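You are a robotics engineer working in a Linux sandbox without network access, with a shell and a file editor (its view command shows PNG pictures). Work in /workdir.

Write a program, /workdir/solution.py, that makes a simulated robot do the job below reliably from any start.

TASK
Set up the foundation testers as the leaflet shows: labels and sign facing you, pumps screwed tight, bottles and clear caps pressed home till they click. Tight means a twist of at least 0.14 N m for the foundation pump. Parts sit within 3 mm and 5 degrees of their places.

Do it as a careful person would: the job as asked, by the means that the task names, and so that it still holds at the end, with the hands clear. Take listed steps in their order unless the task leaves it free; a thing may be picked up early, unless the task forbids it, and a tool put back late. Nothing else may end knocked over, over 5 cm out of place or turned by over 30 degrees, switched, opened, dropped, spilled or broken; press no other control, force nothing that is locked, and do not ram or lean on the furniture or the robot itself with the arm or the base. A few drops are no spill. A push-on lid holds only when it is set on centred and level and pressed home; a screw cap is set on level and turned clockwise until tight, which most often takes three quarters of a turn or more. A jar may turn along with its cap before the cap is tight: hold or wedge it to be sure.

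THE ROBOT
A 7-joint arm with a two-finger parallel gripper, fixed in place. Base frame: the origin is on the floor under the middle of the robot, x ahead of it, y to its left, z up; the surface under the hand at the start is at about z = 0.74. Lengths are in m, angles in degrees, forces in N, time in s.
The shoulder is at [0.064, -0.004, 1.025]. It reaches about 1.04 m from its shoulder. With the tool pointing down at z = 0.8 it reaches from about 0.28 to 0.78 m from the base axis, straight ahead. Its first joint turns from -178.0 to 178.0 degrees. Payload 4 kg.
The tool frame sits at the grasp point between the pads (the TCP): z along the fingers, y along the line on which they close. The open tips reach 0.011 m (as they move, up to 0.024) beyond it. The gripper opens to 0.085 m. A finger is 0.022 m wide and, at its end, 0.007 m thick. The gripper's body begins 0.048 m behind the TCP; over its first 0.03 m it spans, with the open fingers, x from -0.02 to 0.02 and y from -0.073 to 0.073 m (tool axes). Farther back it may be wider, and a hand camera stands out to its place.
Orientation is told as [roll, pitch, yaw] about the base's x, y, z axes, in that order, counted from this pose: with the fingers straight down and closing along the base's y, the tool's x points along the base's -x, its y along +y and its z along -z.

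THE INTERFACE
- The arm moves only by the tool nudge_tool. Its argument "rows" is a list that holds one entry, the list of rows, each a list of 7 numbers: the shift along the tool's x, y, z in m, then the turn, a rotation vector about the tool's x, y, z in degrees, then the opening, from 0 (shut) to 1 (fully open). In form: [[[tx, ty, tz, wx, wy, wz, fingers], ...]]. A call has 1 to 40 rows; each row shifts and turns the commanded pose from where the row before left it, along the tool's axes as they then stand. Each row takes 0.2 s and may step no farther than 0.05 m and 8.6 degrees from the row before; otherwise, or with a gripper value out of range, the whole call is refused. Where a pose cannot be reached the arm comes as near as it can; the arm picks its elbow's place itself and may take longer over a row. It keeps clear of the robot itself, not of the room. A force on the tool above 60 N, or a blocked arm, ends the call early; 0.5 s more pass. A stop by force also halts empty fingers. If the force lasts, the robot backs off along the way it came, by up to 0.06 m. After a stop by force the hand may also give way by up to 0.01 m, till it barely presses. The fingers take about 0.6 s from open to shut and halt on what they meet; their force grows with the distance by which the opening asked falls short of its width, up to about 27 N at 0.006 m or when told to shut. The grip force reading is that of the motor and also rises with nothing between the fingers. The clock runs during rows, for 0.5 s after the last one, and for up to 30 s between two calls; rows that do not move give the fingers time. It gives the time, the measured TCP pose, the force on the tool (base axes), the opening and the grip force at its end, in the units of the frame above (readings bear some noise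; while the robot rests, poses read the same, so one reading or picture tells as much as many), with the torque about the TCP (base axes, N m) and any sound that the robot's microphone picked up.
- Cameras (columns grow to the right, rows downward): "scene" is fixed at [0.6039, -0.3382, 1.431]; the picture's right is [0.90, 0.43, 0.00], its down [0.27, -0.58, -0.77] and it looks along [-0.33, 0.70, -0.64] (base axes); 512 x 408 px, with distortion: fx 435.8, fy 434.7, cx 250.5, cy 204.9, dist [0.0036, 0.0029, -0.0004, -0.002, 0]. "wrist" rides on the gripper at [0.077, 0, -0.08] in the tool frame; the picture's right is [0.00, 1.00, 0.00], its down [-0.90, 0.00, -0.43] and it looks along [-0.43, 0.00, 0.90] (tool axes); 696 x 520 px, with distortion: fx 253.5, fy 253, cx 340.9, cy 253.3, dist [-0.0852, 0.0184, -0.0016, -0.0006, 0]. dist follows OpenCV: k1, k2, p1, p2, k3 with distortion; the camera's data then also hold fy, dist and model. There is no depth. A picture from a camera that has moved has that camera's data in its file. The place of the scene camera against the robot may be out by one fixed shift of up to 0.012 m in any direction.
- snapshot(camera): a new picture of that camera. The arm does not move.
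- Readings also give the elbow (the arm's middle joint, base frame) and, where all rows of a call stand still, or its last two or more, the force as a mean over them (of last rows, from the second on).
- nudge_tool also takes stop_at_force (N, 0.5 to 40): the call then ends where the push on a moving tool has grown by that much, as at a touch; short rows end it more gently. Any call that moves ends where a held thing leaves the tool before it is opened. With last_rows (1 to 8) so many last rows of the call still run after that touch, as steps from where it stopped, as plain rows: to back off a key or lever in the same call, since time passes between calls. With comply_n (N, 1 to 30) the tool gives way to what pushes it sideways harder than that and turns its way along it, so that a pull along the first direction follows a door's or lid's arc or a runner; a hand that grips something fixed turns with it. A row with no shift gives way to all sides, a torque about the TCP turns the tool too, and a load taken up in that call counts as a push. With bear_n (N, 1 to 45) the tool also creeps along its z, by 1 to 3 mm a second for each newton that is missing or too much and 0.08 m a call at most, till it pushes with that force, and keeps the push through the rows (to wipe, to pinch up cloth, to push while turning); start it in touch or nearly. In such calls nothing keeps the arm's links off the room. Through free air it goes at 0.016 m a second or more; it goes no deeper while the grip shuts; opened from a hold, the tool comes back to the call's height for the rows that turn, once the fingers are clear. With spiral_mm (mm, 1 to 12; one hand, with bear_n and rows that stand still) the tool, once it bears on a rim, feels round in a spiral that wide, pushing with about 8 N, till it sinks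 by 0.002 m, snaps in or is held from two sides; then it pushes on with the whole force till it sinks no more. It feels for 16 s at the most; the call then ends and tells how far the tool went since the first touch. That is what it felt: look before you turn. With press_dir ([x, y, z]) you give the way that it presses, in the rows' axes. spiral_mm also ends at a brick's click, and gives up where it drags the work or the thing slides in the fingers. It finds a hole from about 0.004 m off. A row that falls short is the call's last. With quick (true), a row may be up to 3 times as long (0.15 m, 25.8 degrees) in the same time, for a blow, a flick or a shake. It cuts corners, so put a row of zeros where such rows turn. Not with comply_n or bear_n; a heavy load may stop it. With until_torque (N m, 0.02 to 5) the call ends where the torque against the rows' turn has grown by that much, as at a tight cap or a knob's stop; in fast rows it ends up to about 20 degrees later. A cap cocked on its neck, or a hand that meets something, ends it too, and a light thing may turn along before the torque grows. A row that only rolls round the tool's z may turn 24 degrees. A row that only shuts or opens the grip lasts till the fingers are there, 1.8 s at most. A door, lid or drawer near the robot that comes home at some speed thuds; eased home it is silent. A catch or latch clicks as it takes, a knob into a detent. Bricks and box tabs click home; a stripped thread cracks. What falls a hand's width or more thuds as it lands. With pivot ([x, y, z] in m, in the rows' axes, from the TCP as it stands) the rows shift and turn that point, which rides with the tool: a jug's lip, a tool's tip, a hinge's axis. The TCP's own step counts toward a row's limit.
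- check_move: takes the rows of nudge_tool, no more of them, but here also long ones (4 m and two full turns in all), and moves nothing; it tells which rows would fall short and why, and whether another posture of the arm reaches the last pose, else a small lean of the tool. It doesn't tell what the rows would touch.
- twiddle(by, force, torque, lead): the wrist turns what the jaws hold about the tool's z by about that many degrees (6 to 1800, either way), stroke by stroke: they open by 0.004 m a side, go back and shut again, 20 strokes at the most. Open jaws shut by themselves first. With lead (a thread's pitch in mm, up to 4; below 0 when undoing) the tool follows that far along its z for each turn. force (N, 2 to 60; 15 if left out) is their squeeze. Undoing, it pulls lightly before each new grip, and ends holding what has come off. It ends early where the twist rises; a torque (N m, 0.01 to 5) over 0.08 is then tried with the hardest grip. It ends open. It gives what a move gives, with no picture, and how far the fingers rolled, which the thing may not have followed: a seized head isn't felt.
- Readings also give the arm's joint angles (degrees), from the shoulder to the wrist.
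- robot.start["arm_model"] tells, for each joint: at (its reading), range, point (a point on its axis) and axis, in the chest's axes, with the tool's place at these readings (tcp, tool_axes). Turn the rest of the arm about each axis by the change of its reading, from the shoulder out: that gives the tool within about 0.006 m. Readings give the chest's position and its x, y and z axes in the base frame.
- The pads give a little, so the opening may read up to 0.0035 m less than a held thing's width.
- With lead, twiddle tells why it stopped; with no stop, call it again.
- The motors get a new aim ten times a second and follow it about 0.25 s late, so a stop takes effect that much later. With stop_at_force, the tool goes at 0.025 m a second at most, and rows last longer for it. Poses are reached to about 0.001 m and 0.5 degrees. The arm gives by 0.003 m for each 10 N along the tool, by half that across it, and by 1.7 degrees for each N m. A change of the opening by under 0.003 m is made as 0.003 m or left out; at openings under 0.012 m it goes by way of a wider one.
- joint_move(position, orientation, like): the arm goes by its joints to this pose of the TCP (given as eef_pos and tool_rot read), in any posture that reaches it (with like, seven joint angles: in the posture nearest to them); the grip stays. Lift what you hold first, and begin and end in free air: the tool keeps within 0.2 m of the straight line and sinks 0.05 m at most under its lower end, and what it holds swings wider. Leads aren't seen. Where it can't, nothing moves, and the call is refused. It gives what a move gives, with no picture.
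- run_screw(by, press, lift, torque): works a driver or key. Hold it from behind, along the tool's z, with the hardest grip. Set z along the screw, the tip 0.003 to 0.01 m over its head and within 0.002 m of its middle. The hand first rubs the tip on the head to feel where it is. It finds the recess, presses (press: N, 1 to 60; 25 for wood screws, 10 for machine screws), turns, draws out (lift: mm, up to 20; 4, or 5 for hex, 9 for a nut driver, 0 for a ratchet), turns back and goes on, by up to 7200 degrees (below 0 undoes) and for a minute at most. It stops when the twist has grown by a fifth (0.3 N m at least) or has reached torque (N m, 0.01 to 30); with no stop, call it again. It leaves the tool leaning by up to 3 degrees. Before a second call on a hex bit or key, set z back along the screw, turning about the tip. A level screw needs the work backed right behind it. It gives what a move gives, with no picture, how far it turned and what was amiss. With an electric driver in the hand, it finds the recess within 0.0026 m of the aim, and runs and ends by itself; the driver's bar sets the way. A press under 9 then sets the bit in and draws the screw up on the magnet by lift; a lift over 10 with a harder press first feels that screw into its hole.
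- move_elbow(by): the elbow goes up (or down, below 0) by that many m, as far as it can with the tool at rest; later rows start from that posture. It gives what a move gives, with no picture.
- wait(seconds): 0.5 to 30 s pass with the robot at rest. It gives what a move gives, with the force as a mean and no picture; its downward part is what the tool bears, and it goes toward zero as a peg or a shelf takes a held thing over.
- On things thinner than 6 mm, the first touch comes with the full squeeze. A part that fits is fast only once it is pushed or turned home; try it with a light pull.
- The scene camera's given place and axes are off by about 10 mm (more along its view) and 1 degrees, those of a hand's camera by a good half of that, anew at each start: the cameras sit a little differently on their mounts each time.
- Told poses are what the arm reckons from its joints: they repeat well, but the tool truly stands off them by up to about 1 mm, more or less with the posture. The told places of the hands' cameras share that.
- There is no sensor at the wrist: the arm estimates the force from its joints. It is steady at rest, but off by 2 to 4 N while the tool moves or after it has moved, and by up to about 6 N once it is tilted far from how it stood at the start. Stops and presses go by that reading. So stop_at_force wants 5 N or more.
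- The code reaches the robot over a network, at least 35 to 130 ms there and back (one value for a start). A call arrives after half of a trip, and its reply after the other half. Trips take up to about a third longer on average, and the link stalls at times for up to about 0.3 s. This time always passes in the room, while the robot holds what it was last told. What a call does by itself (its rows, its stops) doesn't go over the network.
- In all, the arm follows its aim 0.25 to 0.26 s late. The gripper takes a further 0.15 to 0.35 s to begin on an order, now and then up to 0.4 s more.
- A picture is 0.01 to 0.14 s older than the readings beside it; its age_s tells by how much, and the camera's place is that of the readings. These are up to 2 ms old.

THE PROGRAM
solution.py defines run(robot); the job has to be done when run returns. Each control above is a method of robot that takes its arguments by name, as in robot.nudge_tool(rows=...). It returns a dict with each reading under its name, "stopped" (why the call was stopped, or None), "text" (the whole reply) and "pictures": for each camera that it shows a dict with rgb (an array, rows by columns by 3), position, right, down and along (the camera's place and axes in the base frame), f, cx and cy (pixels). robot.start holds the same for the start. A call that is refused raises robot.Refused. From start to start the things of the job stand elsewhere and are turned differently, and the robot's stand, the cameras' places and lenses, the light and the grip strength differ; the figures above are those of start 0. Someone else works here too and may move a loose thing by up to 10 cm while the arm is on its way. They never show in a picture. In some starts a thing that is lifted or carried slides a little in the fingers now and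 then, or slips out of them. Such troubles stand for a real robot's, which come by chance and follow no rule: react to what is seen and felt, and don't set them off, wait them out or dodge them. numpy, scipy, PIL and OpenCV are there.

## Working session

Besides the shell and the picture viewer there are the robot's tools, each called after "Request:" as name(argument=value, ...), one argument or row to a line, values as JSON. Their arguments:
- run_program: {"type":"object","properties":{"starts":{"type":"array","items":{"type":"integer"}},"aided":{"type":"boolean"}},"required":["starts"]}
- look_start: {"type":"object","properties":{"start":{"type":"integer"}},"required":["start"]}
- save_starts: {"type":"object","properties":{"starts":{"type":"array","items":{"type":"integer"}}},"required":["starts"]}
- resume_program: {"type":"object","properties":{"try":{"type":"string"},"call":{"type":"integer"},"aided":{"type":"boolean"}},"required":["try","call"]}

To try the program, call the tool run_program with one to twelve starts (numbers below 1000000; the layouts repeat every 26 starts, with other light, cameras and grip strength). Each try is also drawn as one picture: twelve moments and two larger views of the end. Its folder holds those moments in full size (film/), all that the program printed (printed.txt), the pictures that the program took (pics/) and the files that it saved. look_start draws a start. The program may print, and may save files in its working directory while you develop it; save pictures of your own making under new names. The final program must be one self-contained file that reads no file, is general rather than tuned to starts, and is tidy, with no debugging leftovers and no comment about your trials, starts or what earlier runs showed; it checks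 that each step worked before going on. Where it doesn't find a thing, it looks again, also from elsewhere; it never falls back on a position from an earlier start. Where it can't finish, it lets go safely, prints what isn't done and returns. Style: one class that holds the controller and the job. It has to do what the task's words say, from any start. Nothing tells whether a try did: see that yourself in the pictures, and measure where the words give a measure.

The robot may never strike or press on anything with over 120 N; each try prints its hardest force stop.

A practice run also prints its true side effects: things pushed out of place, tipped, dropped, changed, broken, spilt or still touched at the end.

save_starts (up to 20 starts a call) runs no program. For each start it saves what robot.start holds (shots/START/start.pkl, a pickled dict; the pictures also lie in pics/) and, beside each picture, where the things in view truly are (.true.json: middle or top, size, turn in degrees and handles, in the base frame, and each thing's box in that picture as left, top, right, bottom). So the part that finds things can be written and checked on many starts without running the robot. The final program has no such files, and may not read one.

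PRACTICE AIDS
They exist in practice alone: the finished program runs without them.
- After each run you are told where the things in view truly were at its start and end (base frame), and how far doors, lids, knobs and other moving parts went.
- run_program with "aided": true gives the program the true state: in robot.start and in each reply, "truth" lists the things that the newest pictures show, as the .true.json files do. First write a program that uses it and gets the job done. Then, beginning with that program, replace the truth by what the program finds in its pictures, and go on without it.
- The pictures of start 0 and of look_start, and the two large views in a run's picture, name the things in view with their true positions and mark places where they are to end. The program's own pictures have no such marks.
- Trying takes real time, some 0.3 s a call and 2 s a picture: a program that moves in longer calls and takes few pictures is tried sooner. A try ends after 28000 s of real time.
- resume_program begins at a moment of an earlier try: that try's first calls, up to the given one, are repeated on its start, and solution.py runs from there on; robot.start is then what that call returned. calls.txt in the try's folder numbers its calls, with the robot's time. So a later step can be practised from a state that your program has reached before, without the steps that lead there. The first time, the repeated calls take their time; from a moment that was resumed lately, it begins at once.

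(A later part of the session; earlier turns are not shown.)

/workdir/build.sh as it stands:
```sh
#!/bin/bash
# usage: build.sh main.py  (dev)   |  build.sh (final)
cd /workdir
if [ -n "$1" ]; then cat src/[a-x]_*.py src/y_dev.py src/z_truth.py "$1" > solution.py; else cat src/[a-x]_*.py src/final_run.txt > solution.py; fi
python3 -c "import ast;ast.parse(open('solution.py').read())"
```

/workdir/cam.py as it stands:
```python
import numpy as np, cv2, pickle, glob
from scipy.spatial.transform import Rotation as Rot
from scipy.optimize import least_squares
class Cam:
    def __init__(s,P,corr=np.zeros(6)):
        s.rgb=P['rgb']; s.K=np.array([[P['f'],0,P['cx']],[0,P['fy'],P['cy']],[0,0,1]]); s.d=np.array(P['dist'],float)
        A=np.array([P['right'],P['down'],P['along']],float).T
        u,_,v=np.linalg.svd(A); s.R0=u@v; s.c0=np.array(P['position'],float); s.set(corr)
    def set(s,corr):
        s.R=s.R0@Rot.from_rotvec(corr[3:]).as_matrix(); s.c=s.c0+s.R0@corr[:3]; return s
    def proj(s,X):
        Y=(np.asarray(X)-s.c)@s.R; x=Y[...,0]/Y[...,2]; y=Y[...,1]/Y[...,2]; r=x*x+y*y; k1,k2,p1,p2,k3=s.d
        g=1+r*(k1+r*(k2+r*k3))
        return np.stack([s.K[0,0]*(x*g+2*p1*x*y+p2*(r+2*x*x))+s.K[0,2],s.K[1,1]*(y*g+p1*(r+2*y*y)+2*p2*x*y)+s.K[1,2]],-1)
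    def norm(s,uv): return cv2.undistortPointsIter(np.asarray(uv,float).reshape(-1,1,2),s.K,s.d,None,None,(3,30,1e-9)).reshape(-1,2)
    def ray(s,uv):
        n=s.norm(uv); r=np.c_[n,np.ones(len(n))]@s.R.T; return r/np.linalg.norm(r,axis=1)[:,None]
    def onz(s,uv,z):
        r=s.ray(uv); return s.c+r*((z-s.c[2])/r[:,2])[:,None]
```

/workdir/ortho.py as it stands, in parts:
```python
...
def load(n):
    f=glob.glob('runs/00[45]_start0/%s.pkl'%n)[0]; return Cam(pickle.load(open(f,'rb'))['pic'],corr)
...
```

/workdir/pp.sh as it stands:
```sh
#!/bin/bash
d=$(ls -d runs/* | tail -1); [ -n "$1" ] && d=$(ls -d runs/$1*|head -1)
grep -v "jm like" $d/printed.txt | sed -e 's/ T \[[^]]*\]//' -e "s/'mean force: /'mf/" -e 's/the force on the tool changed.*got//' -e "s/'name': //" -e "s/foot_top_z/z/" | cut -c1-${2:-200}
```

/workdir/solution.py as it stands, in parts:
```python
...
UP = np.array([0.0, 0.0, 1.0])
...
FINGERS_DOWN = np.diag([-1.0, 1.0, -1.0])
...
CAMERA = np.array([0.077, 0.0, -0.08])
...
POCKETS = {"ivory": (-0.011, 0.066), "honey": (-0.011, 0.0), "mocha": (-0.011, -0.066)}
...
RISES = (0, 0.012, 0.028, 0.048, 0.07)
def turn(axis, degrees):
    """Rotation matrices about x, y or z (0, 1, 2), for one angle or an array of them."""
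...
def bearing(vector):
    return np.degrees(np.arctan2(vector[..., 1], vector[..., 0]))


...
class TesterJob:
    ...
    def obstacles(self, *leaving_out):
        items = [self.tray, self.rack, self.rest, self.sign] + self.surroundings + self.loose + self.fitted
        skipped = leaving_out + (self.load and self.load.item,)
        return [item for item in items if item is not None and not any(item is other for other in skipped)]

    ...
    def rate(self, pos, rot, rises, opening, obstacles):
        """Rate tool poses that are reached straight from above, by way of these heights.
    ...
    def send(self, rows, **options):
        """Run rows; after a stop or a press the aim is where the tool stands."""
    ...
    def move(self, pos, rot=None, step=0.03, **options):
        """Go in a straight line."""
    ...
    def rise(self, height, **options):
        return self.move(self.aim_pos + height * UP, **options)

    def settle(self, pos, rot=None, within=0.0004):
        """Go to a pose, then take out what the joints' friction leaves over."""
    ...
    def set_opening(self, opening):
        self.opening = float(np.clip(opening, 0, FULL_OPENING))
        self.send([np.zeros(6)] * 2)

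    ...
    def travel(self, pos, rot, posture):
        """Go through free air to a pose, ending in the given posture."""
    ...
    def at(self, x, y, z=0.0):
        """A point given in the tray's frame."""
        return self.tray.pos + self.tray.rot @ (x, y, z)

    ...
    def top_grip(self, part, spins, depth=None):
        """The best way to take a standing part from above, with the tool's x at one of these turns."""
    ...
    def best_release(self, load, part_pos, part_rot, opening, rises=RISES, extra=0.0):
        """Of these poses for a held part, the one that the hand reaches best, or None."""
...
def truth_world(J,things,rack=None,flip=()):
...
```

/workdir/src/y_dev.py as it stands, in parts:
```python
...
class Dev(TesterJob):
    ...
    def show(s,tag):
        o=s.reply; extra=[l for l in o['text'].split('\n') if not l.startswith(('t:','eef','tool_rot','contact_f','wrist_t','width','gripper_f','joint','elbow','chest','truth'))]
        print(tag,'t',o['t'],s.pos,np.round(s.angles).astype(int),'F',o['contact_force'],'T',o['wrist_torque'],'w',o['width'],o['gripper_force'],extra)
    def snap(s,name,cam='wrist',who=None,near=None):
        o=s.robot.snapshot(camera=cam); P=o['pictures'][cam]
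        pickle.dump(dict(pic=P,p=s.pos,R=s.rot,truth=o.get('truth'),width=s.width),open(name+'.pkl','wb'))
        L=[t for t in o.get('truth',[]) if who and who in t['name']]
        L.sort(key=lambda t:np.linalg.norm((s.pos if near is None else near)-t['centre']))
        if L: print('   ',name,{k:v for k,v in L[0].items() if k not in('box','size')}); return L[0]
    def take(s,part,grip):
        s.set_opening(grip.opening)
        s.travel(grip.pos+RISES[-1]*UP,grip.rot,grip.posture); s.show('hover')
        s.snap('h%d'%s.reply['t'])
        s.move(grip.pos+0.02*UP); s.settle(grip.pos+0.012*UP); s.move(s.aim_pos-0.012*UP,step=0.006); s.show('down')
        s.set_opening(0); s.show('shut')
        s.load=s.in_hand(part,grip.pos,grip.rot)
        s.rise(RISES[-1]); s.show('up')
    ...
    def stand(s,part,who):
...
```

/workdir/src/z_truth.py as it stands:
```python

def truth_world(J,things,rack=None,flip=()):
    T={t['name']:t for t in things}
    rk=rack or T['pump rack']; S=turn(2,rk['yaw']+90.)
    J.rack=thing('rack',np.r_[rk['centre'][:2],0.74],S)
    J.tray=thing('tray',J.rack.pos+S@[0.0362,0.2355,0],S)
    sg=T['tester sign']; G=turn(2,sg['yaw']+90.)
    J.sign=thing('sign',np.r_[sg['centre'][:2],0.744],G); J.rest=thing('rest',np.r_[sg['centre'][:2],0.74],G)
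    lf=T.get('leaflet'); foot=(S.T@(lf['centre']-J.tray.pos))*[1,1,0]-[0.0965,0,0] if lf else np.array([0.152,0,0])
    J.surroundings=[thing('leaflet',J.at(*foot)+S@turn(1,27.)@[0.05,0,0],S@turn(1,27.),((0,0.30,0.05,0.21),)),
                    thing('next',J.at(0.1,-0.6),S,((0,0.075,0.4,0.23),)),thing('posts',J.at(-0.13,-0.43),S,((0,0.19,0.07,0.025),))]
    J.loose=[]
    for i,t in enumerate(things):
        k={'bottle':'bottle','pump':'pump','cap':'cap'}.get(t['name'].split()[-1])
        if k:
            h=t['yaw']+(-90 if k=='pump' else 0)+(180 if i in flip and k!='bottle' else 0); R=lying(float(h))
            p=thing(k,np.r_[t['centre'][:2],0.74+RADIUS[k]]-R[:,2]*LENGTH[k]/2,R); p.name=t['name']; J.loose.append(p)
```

```bash
cd /workdir
cat > x6.py <<'EOF'
def run(robot):
    J=Dev(robot); truth_world(J,robot.start['truth'])
    yaw=bearing(J.tray.rot[:,0]); n=0
    for part in list(J.loose):
        if part.kind!='bottle': continue
        who=part.name; h0=bearing(part.rot[:,2])
        try: t=J.stand(part,who)
        except Exception as e: print('skip',e); continue
        print(who,'x heading mine',bearing(part.rot[:,0]),'true',t['yaw'])
        part.pos=np.r_[t['centre'][:2],0.802]; part.rot=turn(2,t['yaw']*1.0)
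        J.set_opening(0.085)
        for k in range(4):
            a=t['yaw']+90*k; face=part.pos+turn(2,a)@[0.018,0,0.033]
            for tag,side in (('f',(0,)),('s',(70,-70))):
                rot=turn(2,a+np.array(side)+180.)@FINGERS_DOWN
                cam=face+turn(2,a)@([0.075,0,0.090] if tag=='f' else [0.085,0,0.085])
                pos=cam-rot@CAMERA
                cost,post=J.rate(pos,rot,RISES,0.085,J.obstacles()); i=cost.argmin()
                if not np.isfinite(cost[i]): print('no view',k,tag); continue
                try: J.travel(pos[i]+0.07*UP,rot[i],post[i])
                except RuntimeError as e: print(e); continue
                J.move(pos[i]); J.snap('L%d_%d%s'%(n,k,tag)); J.rise(0.07)
        g=J.top_grip(part,t['yaw']+np.array([0,180.]))[0]; J.take(part,g)
        P=J.at(*POCKETS[who.split()[1]],0.03)
        rel=J.best_release(J.load,P[None],J.tray.rot[None]@turn(2,-90.),0.05)
        J.travel(rel.pos+rel.hover*UP,rel.rot,rel.posture); J.settle(rel.pos+0.006*UP); J.send([np.zeros(6)]*14,bear_n=24); J.show('press')
        J.set_opening(0.05); J.rise(0.08); part.pos=P-0.022*UP; part.rot=J.tray.rot; J.load=None; J.loose=[p for p in J.loose if p is not part]; J.fitted.append(part)
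        n+=1
    J.snap('end','scene')
EOF
sed -i 's/print(.      jm like.*end=. .); o=s.r.joint_move(\*\*k); print(.got.*; return o/o=s.r.joint_move(**k)\n        if np.abs(np.array(k["like"])-o["joint angles"]).max()>12: print("      jm like",np.round(k["like"]),"got",o["joint angles"])\n        return o/' src/y_dev.py
./build.sh x6.py; grep -n "def joint_move" -A4 solution.py; for s in $(seq 0 25); do echo -n "$s:$(grep -c 'pump rack' shots/$s/pics/000_scene.true.json) "; done
```

```text
546:    def joint_move(s,**k):
547-        o=s.r.joint_move(**k)
548-        if np.abs(np.array(k["like"])-o["joint angles"]).max()>12: print("      jm like",np.round(k["like"]),"got",o["joint angles"])
549-        return o
550-class Dev(TesterJob):
0:1 1:0 2:1 3:0 4:0 5:0 6:1 7:0 8:0 9:0 10:0 11:0 12:0 13:1 14:1 15:1 16:1 17:1 18:1 19:1 20:1 21:0 22:0 23:0 24:0 25:0 
```

Request:
run_program(
  starts=[2,6,13,15,18],
  aided=true,
)

```text
start 2: the program ran to its end; ended at 19 s after 16 calls; force stops 0; side effects: none; picture: runs/020_start2/film.png
truly, at the start (base frame, m): tester sign middle [0.454, 0.531, 0.824], turned -45.0 degrees; square ivory bottle middle [0.52, 0.424, 0.758], turned 153.0 degrees; foundation pump middle [0.66, 0.22, 0.753], turned -54.0 degrees; clear pump cap middle [0.395, 0.484, 0.756], turned -111.0 degrees; square honey bottle middle [0.605, 0.386, 0.758], turned -124.0 degrees; foundation pump middle [0.617, -0.038, 0.753], turned -72.0 degrees; clear pump cap middle [0.445, 0.184, 0.756], turned 89.0 degrees; square mocha bottle middle [0.346, 0.344, 0.758], turned 65.0 degrees; foundation pump middle [0.497, 0.097, 0.753], turned 137.0 degrees; clear pump cap middle [0.398, 0.296, 0.756], turned -142.0 degrees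; pump rack middle [0.693, 0.099, 0.771], turned -45.0 degrees
truly, at the end (base frame, m): tester sign middle [0.453, 0.531, 0.824], turned -45.0 degrees; square ivory bottle middle [0.516, 0.423, 0.758], turned 97.0 degrees; foundation pump middle [0.66, 0.22, 0.753], turned -54.0 degrees; clear pump cap middle [0.395, 0.484, 0.756], turned -111.0 degrees; square honey bottle middle [0.605, 0.386, 0.758], turned -124.0 degrees; foundation pump middle [0.617, -0.038, 0.753], turned -72.0 degrees; clear pump cap middle [0.445, 0.184, 0.756], turned 89.0 degrees; square mocha bottle middle [0.346, 0.344, 0.758], turned 65.0 degrees; foundation pump middle [0.497, 0.097, 0.753], turned 137.0 degrees; clear pump cap middle [0.398, 0.296, 0.756], turned -142.0 degrees; sign rest middle [0.453, 0.53, 0.753], turned -45.0 degrees; leaflet middle [0.727, 0.466, 0.873], turned -45.0 degrees; pump rack middle [0.693, 0.099, 0.771], turned -45.0 degrees
shift 4.222015949263892 0.0 0.033 0.041999999999999996 [0.2692 0.3007 0.758 ] 100.0
hover t 6.0 [0.5268 0.4205 0.8389] [ 42  54   1  59  -1  67 112] F [0.9, -1.6, -0.7] T [0.16, -0.01, -0.02] w 0.0425 0.0 []
down t 12.0 [0.5272 0.4217 0.7856] [ 42  58   0  61   0  61 111] F [-3.1, 0.9, 21.8] T [-0.81, 0.25, -0.05] w 0.0437 4.5 []
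shut t 13.4 [0.5261 0.4184 0.7863] [ 42  58   0  61   0  62 111] F [-4.8, -4.3, 24.4] T [-0.96, 0.64, -0.06] w 0.036 26.1 ['mean force: [-4.53, -3.09, 24.2]']
up t 14.6 [0.5257 0.4191 0.8396] [ 42  53   0  60   0  66 111] F [0.8, -0.1, -2.8] T [-0.08, 0.07, -0.08] w 0.036 25.8 []
skip no clear way for the arm
right 2.0732778876877225 37.0 0.055999999999999994
skip no clear way for the arm
right 1.8266730971889542 30.0 0.055999999999999994
skip no clear way for the arm

start 6: the program ran to its end; ended at 440 s after 266 calls; force stops 0; side effects: none; picture: runs/020_start6/film.png
truly, at the start (base frame, m): tester sign middle [0.446, 0.596, 0.824], turned -45.0 degrees; square ivory bottle middle [0.478, 0.243, 0.758], turned -56.0 degrees; foundation pump middle [0.564, 0.155, 0.753], turned -34.0 degrees; clear pump cap middle [0.474, 0.466, 0.756], turned -53.0 degrees; square honey bottle middle [0.56, 0.477, 0.758], turned 43.0 degrees; foundation pump middle [0.408, 0.195, 0.753], turned -131.0 degrees; clear pump cap middle [0.613, 0.05, 0.756], turned 177.0 degrees; square mocha bottle middle [0.32, 0.45, 0.758], turned 33.0 degrees; foundation pump middle [0.745, 0.286, 0.753], turned 61.0 degrees; clear pump cap middle [0.668, 0.236, 0.756], turned -95.0 degrees; pump rack middle [0.693, 0.17, 0.771], turned -45.0 degrees; grooved post middle [0.73, -0.057, 0.834], turned -45.0 degrees; grooved post middle [0.787, -0.001, 0.834], turned -45.0 degrees; globe bulb middle [0.759, -0.122, 0.782], turned -45.0 degrees; bulb and post rack middle [0.784, -0.054, 0.755], turned -45.0 degrees; globe bulb middle [0.852, -0.029, 0.782], turned -45.0 degrees
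truly, at the end (base frame, m): tester sign middle [0.446, 0.596, 0.824], turned -45.0 degrees; square ivory bottle middle [0.498, 0.4, 0.79], turned -45.0 degrees; foundation pump middle [0.564, 0.155, 0.753], turned -34.0 degrees; clear pump cap middle [0.474, 0.466, 0.756], turned -53.0 degrees; square honey bottle middle [0.545, 0.353, 0.79], turned -45.0 degrees; foundation pump middle [0.408, 0.195, 0.753], turned -131.0 degrees; clear pump cap middle [0.613, 0.05, 0.756], turned 177.0 degrees; square mocha bottle middle [0.591, 0.307, 0.789], turned -45.0 degrees; foundation pump middle [0.745, 0.286, 0.753], turned 61.0 degrees; clear pump cap middle [0.668, 0.236, 0.756], turned -95.0 degrees; pump rack middle [0.693, 0.17, 0.771], turned -45.0 degrees; leaflet middle [0.714, 0.54, 0.873], turned -45.0 degrees; sign rest middle [0.445, 0.595, 0.753], turned -45.0 degrees; grooved post middle [0.787, -0.001, 0.834], turned -45.0 degrees; grooved post middle [0.73, -0.057, 0.834], turned -45.0 degrees; bulb and post rack middle [0.784, -0.054, 0.755], turned -45.0 degrees
0.21, -0.14, -0.21] w 0.0564 0.1 []
shut t 317.9 [0.3332 0.4582 0.7688] [ 53  69   0  47 -10  92 -18] F [-0.8, -0.6, 2.6] T [0.27, -0.2, -0.21] w 0.036 31.0 ['mean force: [-0.57, -0.61, 2.73]']
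up t 319.1 [0.3329 0.4584 0.8394] [ 53  64   0  45 -10  99 -20] F [-0.5, -1.1, -1.5] T [0.29, -0.16, -0.18] w 0.036 30.3 []
    held319 {'name': 'square mocha bottle', 'centre': [0.319, 0.45, 0.829], 'yaw': 119.0, 'tilt': 90, 'foot_top_z': [0.81, 0.847]}
0.3458532357625277 [0.693 0.17  0.802]
over t 332.5 [0.6822 0.1677 0.9055] [ 14  39  -1 120  -1 -39   1] F [2.2, 0.1, 2.4] T [-0.22, 0.29, 0.21] w 0.036 30.9 []
    o332 {'name': 'square mocha bottle', 'centre': [0.692, 0.172, 0.89], 'yaw': -165.0, 'tilt': 0, 'foot_top_z': [0.85, 0.931]}
near t 336.9 [0.6829 0.168  0.8664] [ 14  45  -1 120  -1 -45   1] F [0.3, 0.0, 0.5] T [-0.16, 0.02, 0.06] w 0.036 30.9 []
touch t 339.1 [0.6831 0.1679 0.8578] [ 14  46  -1 120  -1 -46   1] F [0.6, -0.3, 2.9] T [-0.2, 0.21, 0.18] w 0.036 30.8 ["stopped in row 8: the force on the tool changed by as much as was asked; the commanded pose now lies on the row's line, as far along as the tool got"]
   dz [ 0.3498  0.6464 -0.3265]
    t339 {'name': 'square mocha bottle', 'centre': [0.693, 0.172, 0.842], 'yaw': -165.0, 'tilt': 0, 'foot_top_z': [0.802, 0.883]}
open t 340.6 [0.6831 0.1679 0.8577] [ 14  46  -1 120  -1 -47   1] F [0.7, -0.2, 2.6] T [-0.21, 0.18, 0.17] w 0.0544 0.0 ['mean force: [0.75, -0.29, 2.64]']
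away t 341.6 [0.6831 0.1674 0.9053] [ 14  39  -1 120  -1 -39   1] F [1.3, 0.3, 0.3] T [-0.05, 0.07, 0.1] w 0.0544 0.1 []
    a341 {'name': 'square mocha bottle', 'centre': [0.693, 0.172, 0.842], 'yaw': -165.0, 'tilt': 0, 'foot_top_z': [0.802, 0.883]}
expected [0.693  0.17   0.8425] 14.999999999999998
square mocha bottle x heading mine 14.999999999999998 true -165.0
no view 2 s
hover t 419.5 [0.6932 0.1716 0.9359] [15 55  0 40  0 86  0] F [0.9, 0.5, 0.5] T [-0.04, 0.11, -0.06] w 0.0564 0.1 []
down t 423.4 [0.6928 0.1715 0.8658] [15 57  0 48  0 75  0] F [1.5, 0.0, 2.5] T [0.08, 0.27, -0.16] w 0.0564 0.0 []
shut t 425.2 [0.693  0.1716 0.866 ] [15 57  0 48  0 75  0] F [1.1, 0.3, 2.2] T [0.08, 0.23, -0.19] w 0.036 31.1 ['mean force: [1.3, 0.09, 2.35]']
up t 426.4 [0.6928 0.172  0.936 ] [15 54  0 40  0 85  0] F [1.4, -0.3, -0.7] T [0.09, 0.22, -0.12] w 0.036 30.8 []
press t 437.4 [0.5928 0.3055 0.8121] [ 29  54  -2  65   2  61 104] F [-5.5, -7.7, 23.9] T [-0.05, 0.33, 0.08] w 0.036 31.0 ['mean force: [-2.33, -5.46, 13.96]', 'heard: snap']

start 13: the program ran to its end; ended at 420 s after 278 calls; force stops 0; side effects: none; picture: runs/020_start13/film.png
truly, at the start (base frame, m): tester sign middle [0.328, 0.534, 0.824], turned -58.0 degrees; square ivory bottle middle [0.462, 0.434, 0.758], turned 95.0 degrees; foundation pump middle [0.507, 0.001, 0.753], turned -92.0 degrees; clear pump cap middle [0.429, 0.222, 0.756], turned -26.0 degrees; square honey bottle middle [0.249, 0.279, 0.758], turned 8.0 degrees; foundation pump middle [0.518, 0.419, 0.753], turned 49.0 degrees; clear pump cap middle [0.249, 0.421, 0.756], turned 106.0 degrees; square mocha bottle middle [0.203, 0.34, 0.758], turned -141.0 degrees; foundation pump middle [0.332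, 0.197, 0.753], turned -97.0 degrees; clear pump cap middle [0.312, 0.336, 0.756], turned -32.0 degrees; grooved post middle [0.624, -0.093, 0.834], turned -45.0 degrees; grooved post middle [0.681, -0.036, 0.834], turned -45.0 degrees; globe bulb middle [0.653, -0.158, 0.782], turned -45.0 degrees; pump rack middle [0.587, 0.134, 0.771], turned -45.0 degrees; globe bulb middle [0.699, -0.111, 0.782], turned -45.0 degrees; bulb and post rack middle [0.678, -0.09, 0.755], turned -45.0 degrees
truly, at the end (base frame, m): tester sign middle [0.328, 0.534, 0.824], turned -58.0 degrees; square ivory bottle middle [0.392, 0.365, 0.789], turned -45.0 degrees; foundation pump middle [0.507, 0.001, 0.753], turned -92.0 degrees; clear pump cap middle [0.429, 0.222, 0.756], turned -26.0 degrees; square honey bottle middle [0.438, 0.318, 0.789], turned -45.0 degrees; foundation pump middle [0.518, 0.419, 0.753], turned 49.0 degrees; clear pump cap middle [0.249, 0.421, 0.756], turned 106.0 degrees; square mocha bottle middle [0.485, 0.272, 0.789], turned -45.0 degrees; foundation pump middle [0.332, 0.197, 0.753], turned -97.0 degrees; clear pump cap middle [0.312, 0.336, 0.756], turned -32.0 degrees; pump rack middle [0.587, 0.134, 0.771], turned -45.0 degrees; leaflet middle [0.602, 0.52, 0.873], turned -43.0 degrees; sign rest middle [0.326, 0.534, 0.753], turned -58.0 degrees; grooved post middle [0.681, -0.036, 0.834], turned -45.0 degrees; grooved post middle [0.624, -0.093, 0.834], turned -45.0 degrees; bulb and post rack middle [0.678, -0.09, 0.755], turned -45.0 degrees
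] w 0.0562 0.0 []
shut t 308.7 [0.1747 0.3754 0.7668] [ 36  58 -20  94 -19  61 143] F [0.0, 0.0, 0.1] T [-0.16, -0.22, -0.37] w 0.0359 24.6 ['mean force: [0.0, -0.04, 0.05]']
up t 309.9 [0.1747 0.375  0.8374] [ 36  50 -21  94 -20  68 139] F [-0.4, 0.5, -2.4] T [-0.18, 0.0, -0.19] w 0.0359 24.9 []
    held309 {'name': 'square mocha bottle', 'centre': [0.157, 0.375, 0.828], 'yaw': 91.0, 'tilt': 90, 'foot_top_z': [0.81, 0.846]}
0.40894075098233773 [0.6259 0.1729 0.802 ]
over t 317.4 [0.6235 0.1825 0.909 ] [38 57  0 56 41 88 58] F [-0.8, -1.5, -2.2] T [0.07, -0.37, 0.1] w 0.0359 24.6 []
    o317 {'name': 'square mocha bottle', 'centre': [0.626, 0.174, 0.891], 'yaw': 105.0, 'tilt': 0, 'foot_top_z': [0.85, 0.931]}
near t 318.6 [0.6237 0.1817 0.8693] [38 60  0 58 41 84 55] F [0.2, -2.0, -1.9] T [0.0, -0.08, 0.14] w 0.0359 24.8 []
touch t 320.6 [0.6238 0.1816 0.8608] [38 60  1 58 41 84 55] F [-0.5, -1.6, -0.7] T [-0.06, -0.14, 0.18] w 0.0359 24.6 ["stopped in row 8: the force on the tool changed by as much as was asked; the commanded pose now lies on the row's line, as far along as the tool got"]
   dz [ 0.2663 -0.0879 -0.3073]
    t320 {'name': 'square mocha bottle', 'centre': [0.626, 0.173, 0.843], 'yaw': 105.0, 'tilt': 0, 'foot_top_z': [0.802, 0.883]}
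open t 322.0 [0.6237 0.1816 0.8608] [38 60  1 58 41 84 55] F [-0.6, -1.6, -0.8] T [-0.05, -0.15, 0.18] w 0.0544 0.1 ['mean force: [-0.58, -1.59, -0.84]']
away t 323.0 [0.6234 0.1816 0.9092] [38 57  0 57 40 88 58] F [-0.2, -0.4, -1.3] T [-0.06, -0.16, -0.05] w 0.0544 0.0 []
    a323 {'name': 'square mocha bottle', 'centre': [0.626, 0.173, 0.842], 'yaw': 105.0, 'tilt': 0, 'foot_top_z': [0.802, 0.883]}
expected [0.6259 0.1729 0.8425] -75.00000000000003
square mocha bottle x heading mine -75.00000000000003 true 105.0
hover t 395.0 [0.6259 0.173  0.9359] [ 18  43   2  62  -1  74 -91] F [0.8, -0.5, -1.1] T [-0.03, 0.07, -0.12] w 0.0562 0.0 []
down t 397.9 [0.6262 0.1733 0.8653] [ 18  47   2  69  -2  64 -91] F [-0.2, -0.6, -0.4] T [-0.09, -0.09, 0.0] w 0.0562 0.0 []
shut t 399.7 [0.626  0.173  0.8658] [ 18  47   2  68  -2  64 -91] F [-0.4, -0.3, -0.5] T [-0.17, -0.22, 0.11] w 0.0359 25.1 ['mean force: [-0.24, -0.36, -0.43]']
up t 400.9 [0.6252 0.1729 0.9357] [ 18  43   2  62  -2  74 -91] F [0.7, 0.2, -4.2] T [-0.16, -0.06, 0.01] w 0.0359 24.9 []
press t 416.9 [0.4845 0.2726 0.8119] [ 31  42  -2  93   2  46 101] F [-5.8, -2.3, 23.2] T [-0.24, 0.14, -0.03] w 0.0359 24.4 ['mean force: [-3.58, -1.26, 13.72]', 'heard: snap']

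start 15: the program ran to its end; ended at 450 s after 280 calls; force stops 0; side effects: none; picture: runs/020_start15/film.png
truly, at the start (base frame, m): tester sign middle [0.418, 0.496, 0.824], turned -45.0 degrees; square ivory bottle middle [0.44, 0.381, 0.758], turned -3.0 degrees; foundation pump middle [0.63, 0.287, 0.753], turned 127.0 degrees; clear pump cap middle [0.341, 0.239, 0.756], turned 17.0 degrees; square honey bottle middle [0.292, 0.35, 0.758], turned 166.0 degrees; foundation pump middle [0.789, 0.159, 0.753], turned -50.0 degrees; clear pump cap middle [0.442, 0.221, 0.756], turned -77.0 degrees; square mocha bottle middle [0.464, 0.103, 0.758], turned -166.0 degrees; foundation pump middle [0.584, 0.361, 0.753], turned 19.0 degrees; clear pump cap middle [0.384, 0.164, 0.756], turned 123.0 degrees; pump rack middle [0.658, 0.064, 0.771], turned -45.0 degrees; grooved post middle [0.695, -0.163, 0.834], turned -45.0 degrees; grooved post middle [0.752, -0.107, 0.834], turned -45.0 degrees
truly, at the end (base frame, m): tester sign middle [0.418, 0.496, 0.824], turned -45.0 degrees; square ivory bottle middle [0.462, 0.294, 0.789], turned -45.0 degrees; foundation pump middle [0.63, 0.287, 0.753], turned 127.0 degrees; clear pump cap middle [0.341, 0.239, 0.756], turned 17.0 degrees; square honey bottle middle [0.509, 0.247, 0.789], turned -45.0 degrees; clear pump cap middle [0.442, 0.221, 0.756], turned -77.0 degrees; square mocha bottle middle [0.395, 0.112, 0.758], turned -178.0 degrees; foundation pump middle [0.584, 0.361, 0.753], turned 19.0 degrees; clear pump cap middle [0.384, 0.164, 0.756], turned 123.0 degrees; pump rack middle [0.658, 0.064, 0.771], turned -45.0 degrees; leaflet middle [0.692, 0.43, 0.873], turned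 -45.0 degrees; sign rest middle [0.417, 0.495, 0.753], turned -45.0 degrees; grooved post middle [0.752, -0.107, 0.834], turned -45.0 degrees; grooved post middle [0.695, -0.163, 0.834], turned -45.0 degrees; bulb and post rack middle [0.749, -0.161, 0.755], turned -45.0 degrees; globe bulb middle [0.817, -0.135, 0.782], turned -45.0 degrees
369] [-24  50  -1  90 -37  73 145] F [-0.4, -0.6, -0.6] T [0.14, 0.12, 0.26] w 0.0565 0.1 []
down t 305.1 [0.5063 0.0116 0.7671] [-24  58  -3  90 -38  66 149] F [-0.4, -1.1, -0.8] T [0.19, 0.33, 0.39] w 0.0565 0.2 []
shut t 306.9 [0.5063 0.0115 0.7672] [-24  58  -3  90 -38  66 149] F [-0.5, -1.1, -0.8] T [0.2, 0.32, 0.38] w 0.0 23.5 ['mean force: [-0.48, -1.08, -0.79]']
up t 308.1 [0.5059 0.0114 0.8375] [-24  50  -1  90 -37  72 145] F [0.2, 0.2, -2.9] T [0.4, 0.22, 0.39] w 0.0 23.6 []
    held308 {'name': 'square mocha bottle', 'centre': [0.395, 0.112, 0.758], 'yaw': -178.0, 'tilt': 90, 'foot_top_z': [0.74, 0.776]}
0.4212713360863112 [0.6969 0.1029 0.802 ]
over t 316.1 [0.6946 0.1118 0.9093] [30 60  2 49 42 86 67] F [-0.6, 1.0, -1.0] T [-0.1, -0.34, 0.12] w 0.0 23.6 []
    o316 {'name': 'square mocha bottle', 'centre': [0.395, 0.112, 0.758], 'yaw': -178.0, 'tilt': 90, 'foot_top_z': [0.74, 0.776]}
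near t 320.7 [0.6938 0.112  0.8697] [30 63  2 51 42 82 64] F [0.1, -0.3, -0.4] T [0.18, 0.03, 0.07] w 0.0 23.5 []
touch t 323.1 [0.6942 0.1122 0.8526] [30 64  2 51 42 81 63] F [0.6, -0.2, 1.8] T [0.29, 0.19, -0.07] w 0.0 23.3 []
   dz [-0.3337  0.5121 -8.5073]
    t323 {'name': 'square mocha bottle', 'centre': [0.395, 0.112, 0.758], 'yaw': -178.0, 'tilt': 90, 'foot_top_z': [0.74, 0.776]}
open t 324.9 [0.6942 0.1122 0.8529] [30 64  2 51 42 81 63] F [0.6, -0.2, 1.8] T [0.29, 0.19, -0.07] w 0.0536 0.1 ['mean force: [0.57, -0.29, 1.75]']
away t 325.9 [0.6944 0.1118 0.901 ] [30 61  2 49 42 85 67] F [-0.9, -0.1, -1.2] T [0.17, -0.18, 0.12] w 0.0536 0.0 []
    a325 {'name': 'square mocha bottle', 'centre': [0.395, 0.112, 0.758], 'yaw': -178.0, 'tilt': 90, 'foot_top_z': [0.74, 0.776]}
expected [0.6969 0.1029 0.8425] -75.00000000000003
square mocha bottle x heading mine -75.00000000000003 true -178.0
hover t 419.4 [0.3947 0.1119 0.9359] [ 20  14   2 113  -1  53 -16] F [1.6, 0.2, -0.9] T [0.1, 0.27, -0.06] w 0.0565 0.1 []
down t 422.6 [0.3954 0.112  0.8653] [ 18  21   0 119   0  40 -16] F [-0.8, 0.0, -1.2] T [0.23, -0.03, 0.24] w 0.0565 0.0 []
shut t 424.4 [0.3953 0.112  0.8656] [ 18  21   0 119   0  40 -16] F [-0.8, -0.2, -1.2] T [0.25, -0.04, 0.23] w 0.0 23.1 ['mean force: [-0.83, -0.07, -1.16]']
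up t 425.7 [0.3943 0.1116 0.9357] [ 18  14   0 113   0  53 -16] F [-1.0, -2.0, -1.9] T [0.45, -0.09, 0.13] w 0.0 23.1 []
press t 442.2 [0.556  0.2022 0.7716] [ 20  49  -3  87   4  45 110] F [-7.5, -2.7, 20.9] T [-0.01, 0.35, -0.05] w 0.0 22.9 ['mean force: [-0.85, -1.29, 3.48]']

start 18: the program ran to its end; ended at 310 s after 205 calls; force stops 1, the hardest at 62 N; side effects: pump bottle mocha on the floor; picture: runs/020_start18/film.png
truly, at the start (base frame, m): tester sign middle [0.603, 0.047, 0.824], turned -86.0 degrees; square ivory bottle middle [0.44, 0.099, 0.758], turned 159.0 degrees; foundation pump middle [0.428, -0.373, 0.753], turned -92.0 degrees; clear pump cap middle [0.364, -0.289, 0.756], turned 34.0 degrees; square honey bottle middle [0.571, -0.292, 0.758], turned 66.0 degrees; foundation pump middle [0.387, -0.207, 0.753], turned -51.0 degrees; clear pump cap middle [0.358, -0.081, 0.756], turned -69.0 degrees; square mocha bottle middle [0.268, -0.095, 0.758], turned 122.0 degrees; foundation pump middle [0.292, -0.384, 0.753], turned 179.0 degrees; clear pump cap middle [0.443, -0.006, 0.756], turned -159.0 degrees; grooved post middle [0.326, -0.607, 0.834], turned -90.0 degrees; grooved post middle [0.406, -0.607, 0.834], turned -90.0 degrees; pump rack middle [0.46, -0.42, 0.771], turned -90.0 degrees; globe bulb middle [0.3, -0.673, 0.782], turned -90.0 degrees; globe bulb middle [0.366, -0.673, 0.782], turned -90.0 degrees; bulb and post rack middle [0.366, -0.643, 0.755], turned -90.0 degrees
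truly, at the end (base frame, m): tester sign middle [0.603, 0.047, 0.824], turned -86.0 degrees; square ivory bottle middle [0.735, -0.015, 0.761], turned -133.0 degrees; foundation pump middle [0.428, -0.373, 0.753], turned -92.0 degrees; clear pump cap middle [0.364, -0.289, 0.756], turned 34.0 degrees; square honey bottle middle [0.485, -0.185, 0.789], turned -90.0 degrees; foundation pump middle [0.387, -0.207, 0.753], turned -51.0 degrees; clear pump cap middle [0.358, -0.081, 0.756], turned -69.0 degrees; foundation pump middle [0.292, -0.384, 0.753], turned 179.0 degrees; clear pump cap middle [0.443, -0.006, 0.756], turned -159.0 degrees; pump rack middle [0.46, -0.42, 0.771], turned -90.0 degrees; leaflet middle [0.747, -0.211, 0.873], turned -90.0 degrees; sign rest middle [0.601, 0.047, 0.753], turned -86.0 degrees; grooved post middle [0.406, -0.607, 0.834], turned -90.0 degrees; bulb and post rack middle [0.366, -0.643, 0.755], turned -90.0 degrees
est at 62 N']
    held195 {'name': 'square mocha bottle', 'centre': [0.093, -0.665, 0.018], 'yaw': -151.0, 'tilt': 90, 'foot_top_z': [0.0, 0.036]}
0.5634115254104874 [ 0.405 -0.42   0.802]
over t 211.6 [ 0.413  -0.4155  0.9089] [-30  54   0  62  38  90  50] F [-1.3, 0.8, -0.8] T [-0.15, -0.09, 0.17] w 0.0 27.6 ['stops so far: 1, the hardest at 62 N']
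    o211 {'name': 'square mocha bottle', 'centre': [0.093, -0.665, 0.018], 'yaw': -151.0, 'tilt': 90, 'foot_top_z': [0.0, 0.036]}
near t 215.8 [ 0.4133 -0.4145  0.8692] [-29  57   0  64  38  86  48] F [-1.6, -0.2, -0.9] T [-0.35, 0.02, 0.02] w 0.0 27.3 ['stops so far: 1, the hardest at 62 N']
touch t 218.2 [ 0.4132 -0.4151  0.8528] [-29  59   0  64  38  85  47] F [-1.5, -0.5, -1.0] T [-0.05, 0.1, 0.06] w 0.0 28.1 ['stops so far: 1, the hardest at 62 N']
   dz [ 0.3128  0.3463 -8.3073]
    t218 {'name': 'square mocha bottle', 'centre': [0.093, -0.665, 0.018], 'yaw': -151.0, 'tilt': 90, 'foot_top_z': [0.0, 0.036]}
open t 219.8 [ 0.4132 -0.4151  0.853 ] [-29  59   0  64  38  85  47] F [-1.5, -0.6, -1.0] T [-0.05, 0.09, 0.07] w 0.0536 0.0 ['mean force: [-1.5, -0.56, -1.03]', 'stops so far: 1, the hardest at 62 N']
away t 220.7 [ 0.4133 -0.415   0.9012] [-29  55   0  63  37  89  50] F [-2.5, -0.2, -2.5] T [-0.36, -0.03, 0.07] w 0.0536 0.1 ['stops so far: 1, the hardest at 62 N']
    a220 {'name': 'square mocha bottle', 'centre': [0.093, -0.665, 0.018], 'yaw': -151.0, 'tilt': 90, 'foot_top_z': [0.0, 0.036]}
expected [ 0.405  -0.42    0.8425] -149.99999999999997
square mocha bottle x heading mine -149.99999999999997 true -151.0
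no view 1 s
hover t 286.3 [ 0.0929 -0.6647  0.9354] [-87  57   0  35   0  89 -64] F [-0.8, 1.3, -0.6] T [-0.23, 0.02, 0.07] w 0.0565 0.1 ['stops so far: 1, the hardest at 62 N']
down t 289.2 [ 0.0932 -0.6654  0.8655] [-87  59   0  43   0  78 -64] F [-1.6, 0.0, -0.8] T [-0.01, -0.38, -0.08] w 0.0565 0.0 ['stops so far: 1, the hardest at 62 N']
shut t 291.2 [ 0.0932 -0.6654  0.8658] [-87  59   0  43   0  78 -64] F [-1.7, -0.1, -0.8] T [-0.01, -0.38, -0.09] w 0.0 21.6 ['mean force: [-1.64, -0.04, -0.79]', 'stops so far: 1, the hardest at 62 N']
up t 292.3 [ 0.0932 -0.6647  0.9363] [-87  56   1  36  -1  88 -63] F [-1.1, 0.7, -0.6] T [0.0, -0.24, 0.08] w 0.0 21.4 ['stops so far: 1, the hardest at 62 N']
press t 303.0 [ 0.4853 -0.25    0.7715] [-30  45   0  96   0  39 -59] F [-6.5, 3.7, 22.5] T [0.07, 0.19, 0.23] w 0.0 21.7 ['mean force: [-1.01, 0.96, 3.99]', 'stops so far: 1, the hardest at 62 N']
```

```bash
cd /workdir; for s in 2 6 13 15 18; do echo == $s; ./pp.sh 020_start$s 230 | grep -E "heading|skip|no |press|shift|Error|w 0.0 |tilt': [1-8][0-9]?," ; done
```

```text
== 2
shift 4.222015949263892 0.0 0.033 0.041999999999999996 [0.2692 0.3007 0.758 ] 100.0
skip no clear way for the arm
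skip no clear way for the arm
skip no clear way for the arm
== 6
square ivory bottle x heading mine -75.00000000000003 true 105.0
no view 3 s
press t 129.9 [0.4992 0.4003 0.8307] [42 50 -2 70  2 60 92] F [-3.2, -5.6, 22.9] w 0.036 30.5 ['mf[-2.33, -4.52, 18.52]']
shift 0.39652859610337926 0.0 0.033 0.055999999999999994 [0.4753 0.2982 0.758 ] -59.99999999999999
square honey bottle x heading mine -75.00000000000003 true 105.0
no view 3 s
press t 300.2 [0.5463 0.3529 0.8303] [35 51 -2 68  2 61 98] F [-5.1, -7.4, 23.7] w 0.036 31.1 ['mf[-3.05, -5.06, 18.46]']
square mocha bottle x heading mine 14.999999999999998 true -165.0
no view 2 s
press t 437.4 [0.5928 0.3055 0.8121] [ 29  54  -2  65   2  61 104] F [-5.5, -7.7, 23.9] w 0.036 31.0 ['mf[-2.33, -5.46, 13.96]', 'heard: snap']
== 13
shift 4.371501403953161 0.0 0.033 0.041999999999999996 [0.4522 0.0648 0.758 ] 119.99999999999999
square ivory bottle x heading mine 90.0 true -90.0
press t 141.0 [0.3922 0.3648 0.8112] [46 41 -2 95  1 45 86] F [-4.9, -6.8, 21.8] w 0.0359 24.8 ['mf[-3.72, -4.42, 13.34]', 'heard: snap']
square honey bottle x heading mine -75.00000000000003 true 105.0
press t 263.0 [0.4375 0.3195 0.8118] [40 41  0 95  0 45 95] F [-7.4, -3.1, 22.4] w 0.0359 24.4 ['mf[-4.77, -1.69, 13.56]', 'heard: snap']
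shift 0.5643516724279565 0.0 0.033 0.055999999999999994 [0.1157 0.3756 0.758 ] 0.0
square mocha bottle x heading mine -75.00000000000003 true 105.0
press t 416.9 [0.4845 0.2726 0.8119] [ 31  42  -2  93   2  46 101] F [-5.8, -2.3, 23.2] w 0.0359 24.4 ['mf[-3.58, -1.26, 13.72]', 'heard: snap']
== 15
shift 0.3579094695645997 0.0 0.033 0.055999999999999994 [0.2582 0.2796 0.758 ] 140.0
square ivory bottle x heading mine 75.0 true -105.0
press t 143.8 [0.4618 0.2941 0.8112] [35 41 -1 94  1 45 98] F [-7.3, -6.3, 22.9] w 0.036 28.5 ['mf[-4.92, -4.45, 13.7]', 'heard: snap']
square honey bottle x heading mine 14.999999999999998 true -165.0
no view 2 s
press t 264.7 [0.5089 0.2468 0.8114] [ 27  43  -2  90   2  47 104] F [-7.3, -7.0, 23.1] w 0.036 28.6 ['mf[-4.72, -4.83, 13.9]', 'heard: snap']
shift 0.4272658851082288 0.0 0.033 0.055999999999999994 [0.4959 0.0697 0.758 ] -80.00000000000003
shut t 281.2 [0.4711 0.105  0.7699] [ 14  39   0 110  -1  30   1] F [-0.5, 0.5, -0.8] w 0.0 23.6 ['mf[-0.45, 0.51, -0.79]']
up t 282.4 [0.471  0.1049 0.8397] [ 14  31   0 108   0  41   0] F [0.4, -0.3, -2.0] w 0.0 23.2 []
over t 287.9 [0.5011 0.0371 0.8398] [  3  33  -2 104   1  43  94] F [-1.2, 0.5, -0.4] w 0.0 23.1 []
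near t 289.7 [0.5016 0.0371 0.7778] [  3  40  -2 106   2  34  94] F [0.6, -0.1, -1.2] w 0.0 23.5 []
touch t 292.4 [0.5014 0.0372 0.7636] [  3  41  -2 107   2  32  93] F [0.8, 0.5, 0.4] w 0.0 24.0 ["stopped in row 9: "]
shut t 306.9 [0.5063 0.0115 0.7672] [-24  58  -3  90 -38  66 149] F [-0.5, -1.1, -0.8] w 0.0 23.5 ['mf[-0.48, -1.08, -0.79]']
up t 308.1 [0.5059 0.0114 0.8375] [-24  50  -1  90 -37  72 145] F [0.2, 0.2, -2.9] w 0.0 23.6 []
over t 316.1 [0.6946 0.1118 0.9093] [30 60  2 49 42 86 67] F [-0.6, 1.0, -1.0] w 0.0 23.6 []
near t 320.7 [0.6938 0.112  0.8697] [30 63  2 51 42 82 64] F [0.1, -0.3, -0.4] w 0.0 23.5 []
touch t 323.1 [0.6942 0.1122 0.8526] [30 64  2 51 42 81 63] F [0.6, -0.2, 1.8] w 0.0 23.3 []
square mocha bottle x heading mine -75.00000000000003 true -178.0
shut t 424.4 [0.3953 0.112  0.8656] [ 18  21   0 119   0  40 -16] F [-0.8, -0.2, -1.2] w 0.0 23.1 ['mf[-0.83, -0.07, -1.16]']
up t 425.7 [0.3943 0.1116 0.9357] [ 18  14   0 113   0  53 -16] F [-1.0, -2.0, -1.9] w 0.0 23.1 []
press t 442.2 [0.556  0.2022 0.7716] [ 20  49  -3  87   4  45 110] F [-7.5, -2.7, 20.9] w 0.0 22.9 ['mf[-0.85, -1.29, 3.48]']
== 18
skip the arm refused a move: it found no way there; nothing moved
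square honey bottle x heading mine 29.999999999999996 true -150.0
press t 141.1 [ 0.4847 -0.1848  0.8116] [-25  38  -2 101   2  41 112] F [-7.9, 2.9, 22.2] w 0.036 35.5 ['mf[-4.43, 2.23, 13.51]', 'heard: snap']
shift 0.6222644909750599 -25.0 0.033 0.055999999999999994 [0.3492 0.0954 0.758 ] -80.00000000000003
up t 163.4 [ 0.2732 -0.1054  0.8396] [-33  29   4 121 -11  55 -14] F [-0.2, -2.7, 0.1] w 0.0 28.1 ['stops so far: 1, the hardest at 62 N', 'stopped in row 3: the held thing left the tool; the commanded pose is now the measured one
over t 168.0 [0.354  0.0685 0.8387] [ 36  27   0 126  33  44  37] F [0.5, 0.6, -2.9] w 0.0 27.9 ['stops so far: 1, the hardest at 62 N']
near t 169.6 [0.3539 0.0677 0.7773] [ 38  37   4 128  39  33  29] F [-1.1, 1.6, -0.1] w 0.0 27.8 ['stops so far: 1, the hardest at 62 N']
touch t 171.9 [0.3544 0.0675 0.7663] [ 39  39   5 128  40  31  27] F [-1.3, 1.2, 0.1] w 0.0 28.3 ['stops so far: 1, the hardest at 62 N', "stopped in row 9: "]
shut t 194.3 [0.3596 0.037  0.767 ] [-29  50  -2 119 136 -51 -12] F [-0.2, -0.1, 1.6] w 0.0 27.3 ['mf[-0.28, -0.12, 1.61]', 'stops so far: 1, the hardest at 62 N']
up t 195.4 [0.3588 0.0371 0.8377] [-28  39   0 119 140 -60 -19] F [-0.2, -0.7, 1.4] w 0.0 26.9 ['stops so far: 1, the hardest at 62 N']
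over t 211.6 [ 0.413  -0.4155  0.9089] [-30  54   0  62  38  90  50] F [-1.3, 0.8, -0.8] w 0.0 27.6 ['stops so far: 1, the hardest at 62 N']
near t 215.8 [ 0.4133 -0.4145  0.8692] [-29  57   0  64  38  86  48] F [-1.6, -0.2, -0.9] w 0.0 27.3 ['stops so far: 1, the hardest at 62 N']
touch t 218.2 [ 0.4132 -0.4151  0.8528] [-29  59   0  64  38  85  47] F [-1.5, -0.5, -1.0] w 0.0 28.1 ['stops so far: 1, the hardest at 62 N']
square mocha bottle x heading mine -149.99999999999997 true -151.0
no view 1 s
shut t 291.2 [ 0.0932 -0.6654  0.8658] [-87  59   0  43   0  78 -64] F [-1.7, -0.1, -0.8] w 0.0 21.6 ['mf[-1.64, -0.04, -0.79]', 'stops so far: 1, the hardest at 62 N']
up t 292.3 [ 0.0932 -0.6647  0.9363] [-87  56   1  36  -1  88 -63] F [-1.1, 0.7, -0.6] w 0.0 21.4 ['stops so far: 1, the hardest at 62 N']
press t 303.0 [ 0.4853 -0.25    0.7715] [-30  45   0  96   0  39 -59] F [-6.5, 3.7, 22.5] w 0.0 21.7 ['mf[-1.01, 0.96, 3.99]', 'stops so far: 1, the hardest at 62 N']
```

```bash
cd /workdir; ./pp.sh 020_start18 250 | head -12 | cut -c1-150; ./pp.sh 020_start18 330 | grep -A6 "shift 0.622"; python3 - <<'EOF'
import pickle,glob
for f in glob.glob('runs/020_start2/h6.pkl')+glob.glob('runs/020_start18/h1[45]*.pkl'):
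    d=pickle.load(open(f,'rb')); print(f,[(t['name'],t['centre'],t['yaw']) for t in d['truth'] if 'bottle' in t['name']])
EOF
grep "jm like" runs/020*/printed.txt | head
```

```text
right 3.962551072799331 30.0 0.055999999999999994
hover t 15.0 [0.425  0.105  0.8381] [ 36  25   0 137 -90 -25  37] F [1.3, 3.9, -0.5] w 0.0565 0.0 []
down t 19.4 [0.4254 0.1046 0.7683] [ 28  40 -10 139 -64 -35   8] F [-0.1, 4.0, -1.0] w 0.0565 0.0 []
shut t 21.3 [0.4252 0.1045 0.7682] [ 28  40 -10 139 -63 -35   8] F [-0.5, 4.1, -1.5] w 0.036 34.9 ['mf[-0.29, 4.14, -1.33]']
up t 22.5 [0.425  0.1053 0.839 ] [ 33  25  -3 137 -91 -26  38] F [-0.2, 2.5, -2.4] w 0.036 34.7 []
    held22 {'square ivory bottle', 'centre': [0.44, 0.1, 0.829], 'yaw': 24.0, 'tilt': 90, 'z': [0.811, 0.847]}
0.5613596282094653 [ 0.405 -0.42   0.802]
skip the arm refused a move: it found no way there; nothing moved
right 4.479342432616667 45.0 0.041999999999999996
hover t 45.8 [ 0.5784 -0.2754  0.8371] [  -6   59    1   68   44   75 -127] F [-1.3, 2.3, -2.9] w 0.0425 0.1 []
down t 48.8 [ 0.5788 -0.2744  0.7666] [  -6   65    3   68   44   69 -131] F [-1.5, 2.4, -2.8] w 0.0425 0.1 []
shut t 50.1 [ 0.5788 -0.2744  0.7669] [  -6   65    3   68   44   69 -131] F [-1.2, 2.0, -3.2] w 0.036 34.9 ['mf[-1.38, 2.17, -3.06]']
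shift 0.6222644909750599 -25.0 0.033 0.055999999999999994 [0.3492 0.0954 0.758 ] -80.00000000000003
hover t 154.2 [ 0.2745 -0.1058  0.8388] [-36  29   2 122 -11  54 -11] F [-2.1, -0.8, 0.5] w 0.0565 0.1 []
down t 161.4 [ 0.2729 -0.1057  0.797 ] [-33  35   3 122 -11  48 -13] F [-2.0, -1.5, 12.6] w 0.054 7.5 ['stops so far: 1, the hardest at 62 N', 'stopped in row 3: the force on the tool passed its limit at 62 N (the readings are from after the stop); the commanded pose is now the measured one']
shut t 162.5 [ 0.2765 -0.1044  0.802 ] [-33  35   3 122 -11  48 -14] F [6.2, 3.2, 25.9] w 0.0324 27.0 ['mf[1.52, 0.16, 19.31]', 'stops so far: 1, the hardest at 62 N']
up t 163.4 [ 0.2732 -0.1054  0.8396] [-33  29   4 121 -11  55 -14] F [-0.2, -2.7, 0.1] w 0.0 28.1 ['stops so far: 1, the hardest at 62 N', 'stopped in row 3: the held thing left the tool; the commanded pose is now the measured one']
over t 168.0 [0.354  0.0685 0.8387] [ 36  27   0 126  33  44  37] F [0.5, 0.6, -2.9] w 0.0 27.9 ['stops so far: 1, the hardest at 62 N']
    o168 {'square mocha bottle', 'centre': [0.093, -0.665, 0.018], 'yaw': -151.0, 'tilt': 90, 'z': [0.0, 0.036]}
runs/020_start2/h6.pkl [('square ivory bottle', [0.52, 0.424, 0.758], 153.0), ('square honey bottle', [0.605, 0.386, 0.758], -124.0), ('square mocha bottle', [0.346, 0.344, 0.758], 65.0)]
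runs/020_start18/h15.pkl [('square ivory bottle', [0.44, 0.099, 0.758], 159.0), ('square honey bottle', [0.571, -0.292, 0.758], 66.0), ('square mocha bottle', [0.268, -0.095, 0.758], 122.0)]
runs/020_start18/h154.pkl [('square ivory bottle', [0.735, -0.015, 0.761], -133.0), ('square honey bottle', [0.485, -0.185, 0.789], -90.0), ('square mocha bottle', [0.268, -0.095, 0.758], 122.0)]
```

```bash
cd /workdir; cat > t3.py <<'EOF'
from cam import *
import os
def Rz(a): return Rot.from_euler('z',a,degrees=True).as_matrix()
rows=[]
for s in (6,13,15,18):
  for n in range(3):
    row=[]
    for k in range(4):
      for tag in 'fs':
        f=f'runs/020_start{s}/L{n}_{k}{tag}.pkl'; im=np.zeros((120,75,3),np.uint8)
        if os.path.exists(f):
            d=pickle.load(open(f,'rb')); c=Cam(d['pic']); T=[t for t in d['truth'] if 'bottle' in t['name'] and t['centre'][2]>0.83]
            if T:
                t=T[0]; v,u=np.meshgrid(np.linspace(0.075,-0.005,120),np.linspace(-0.025,0.025,75),indexing='ij')
                P=np.stack([0*u+0.018,u,v],-1)@Rz(t['yaw']+90*k).T+[*t['centre'][:2],0.802]; uv=c.proj(P).astype(np.float32)
                im=cv2.remap(c.rgb,uv[...,0],uv[...,1],cv2.INTER_CUBIC)[:,:,::-1]
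        row.append(im)
    if np.hstack(row).any(): rows.append(np.hstack(row))
while len(rows)%2: rows.append(0*rows[0])
h=len(rows)//2
cv2.imwrite('v/a.png',np.hstack([np.vstack(rows[:h]),np.vstack(rows[h:])]))
EOF
python3 t3.py
```

```text
(no output)
```

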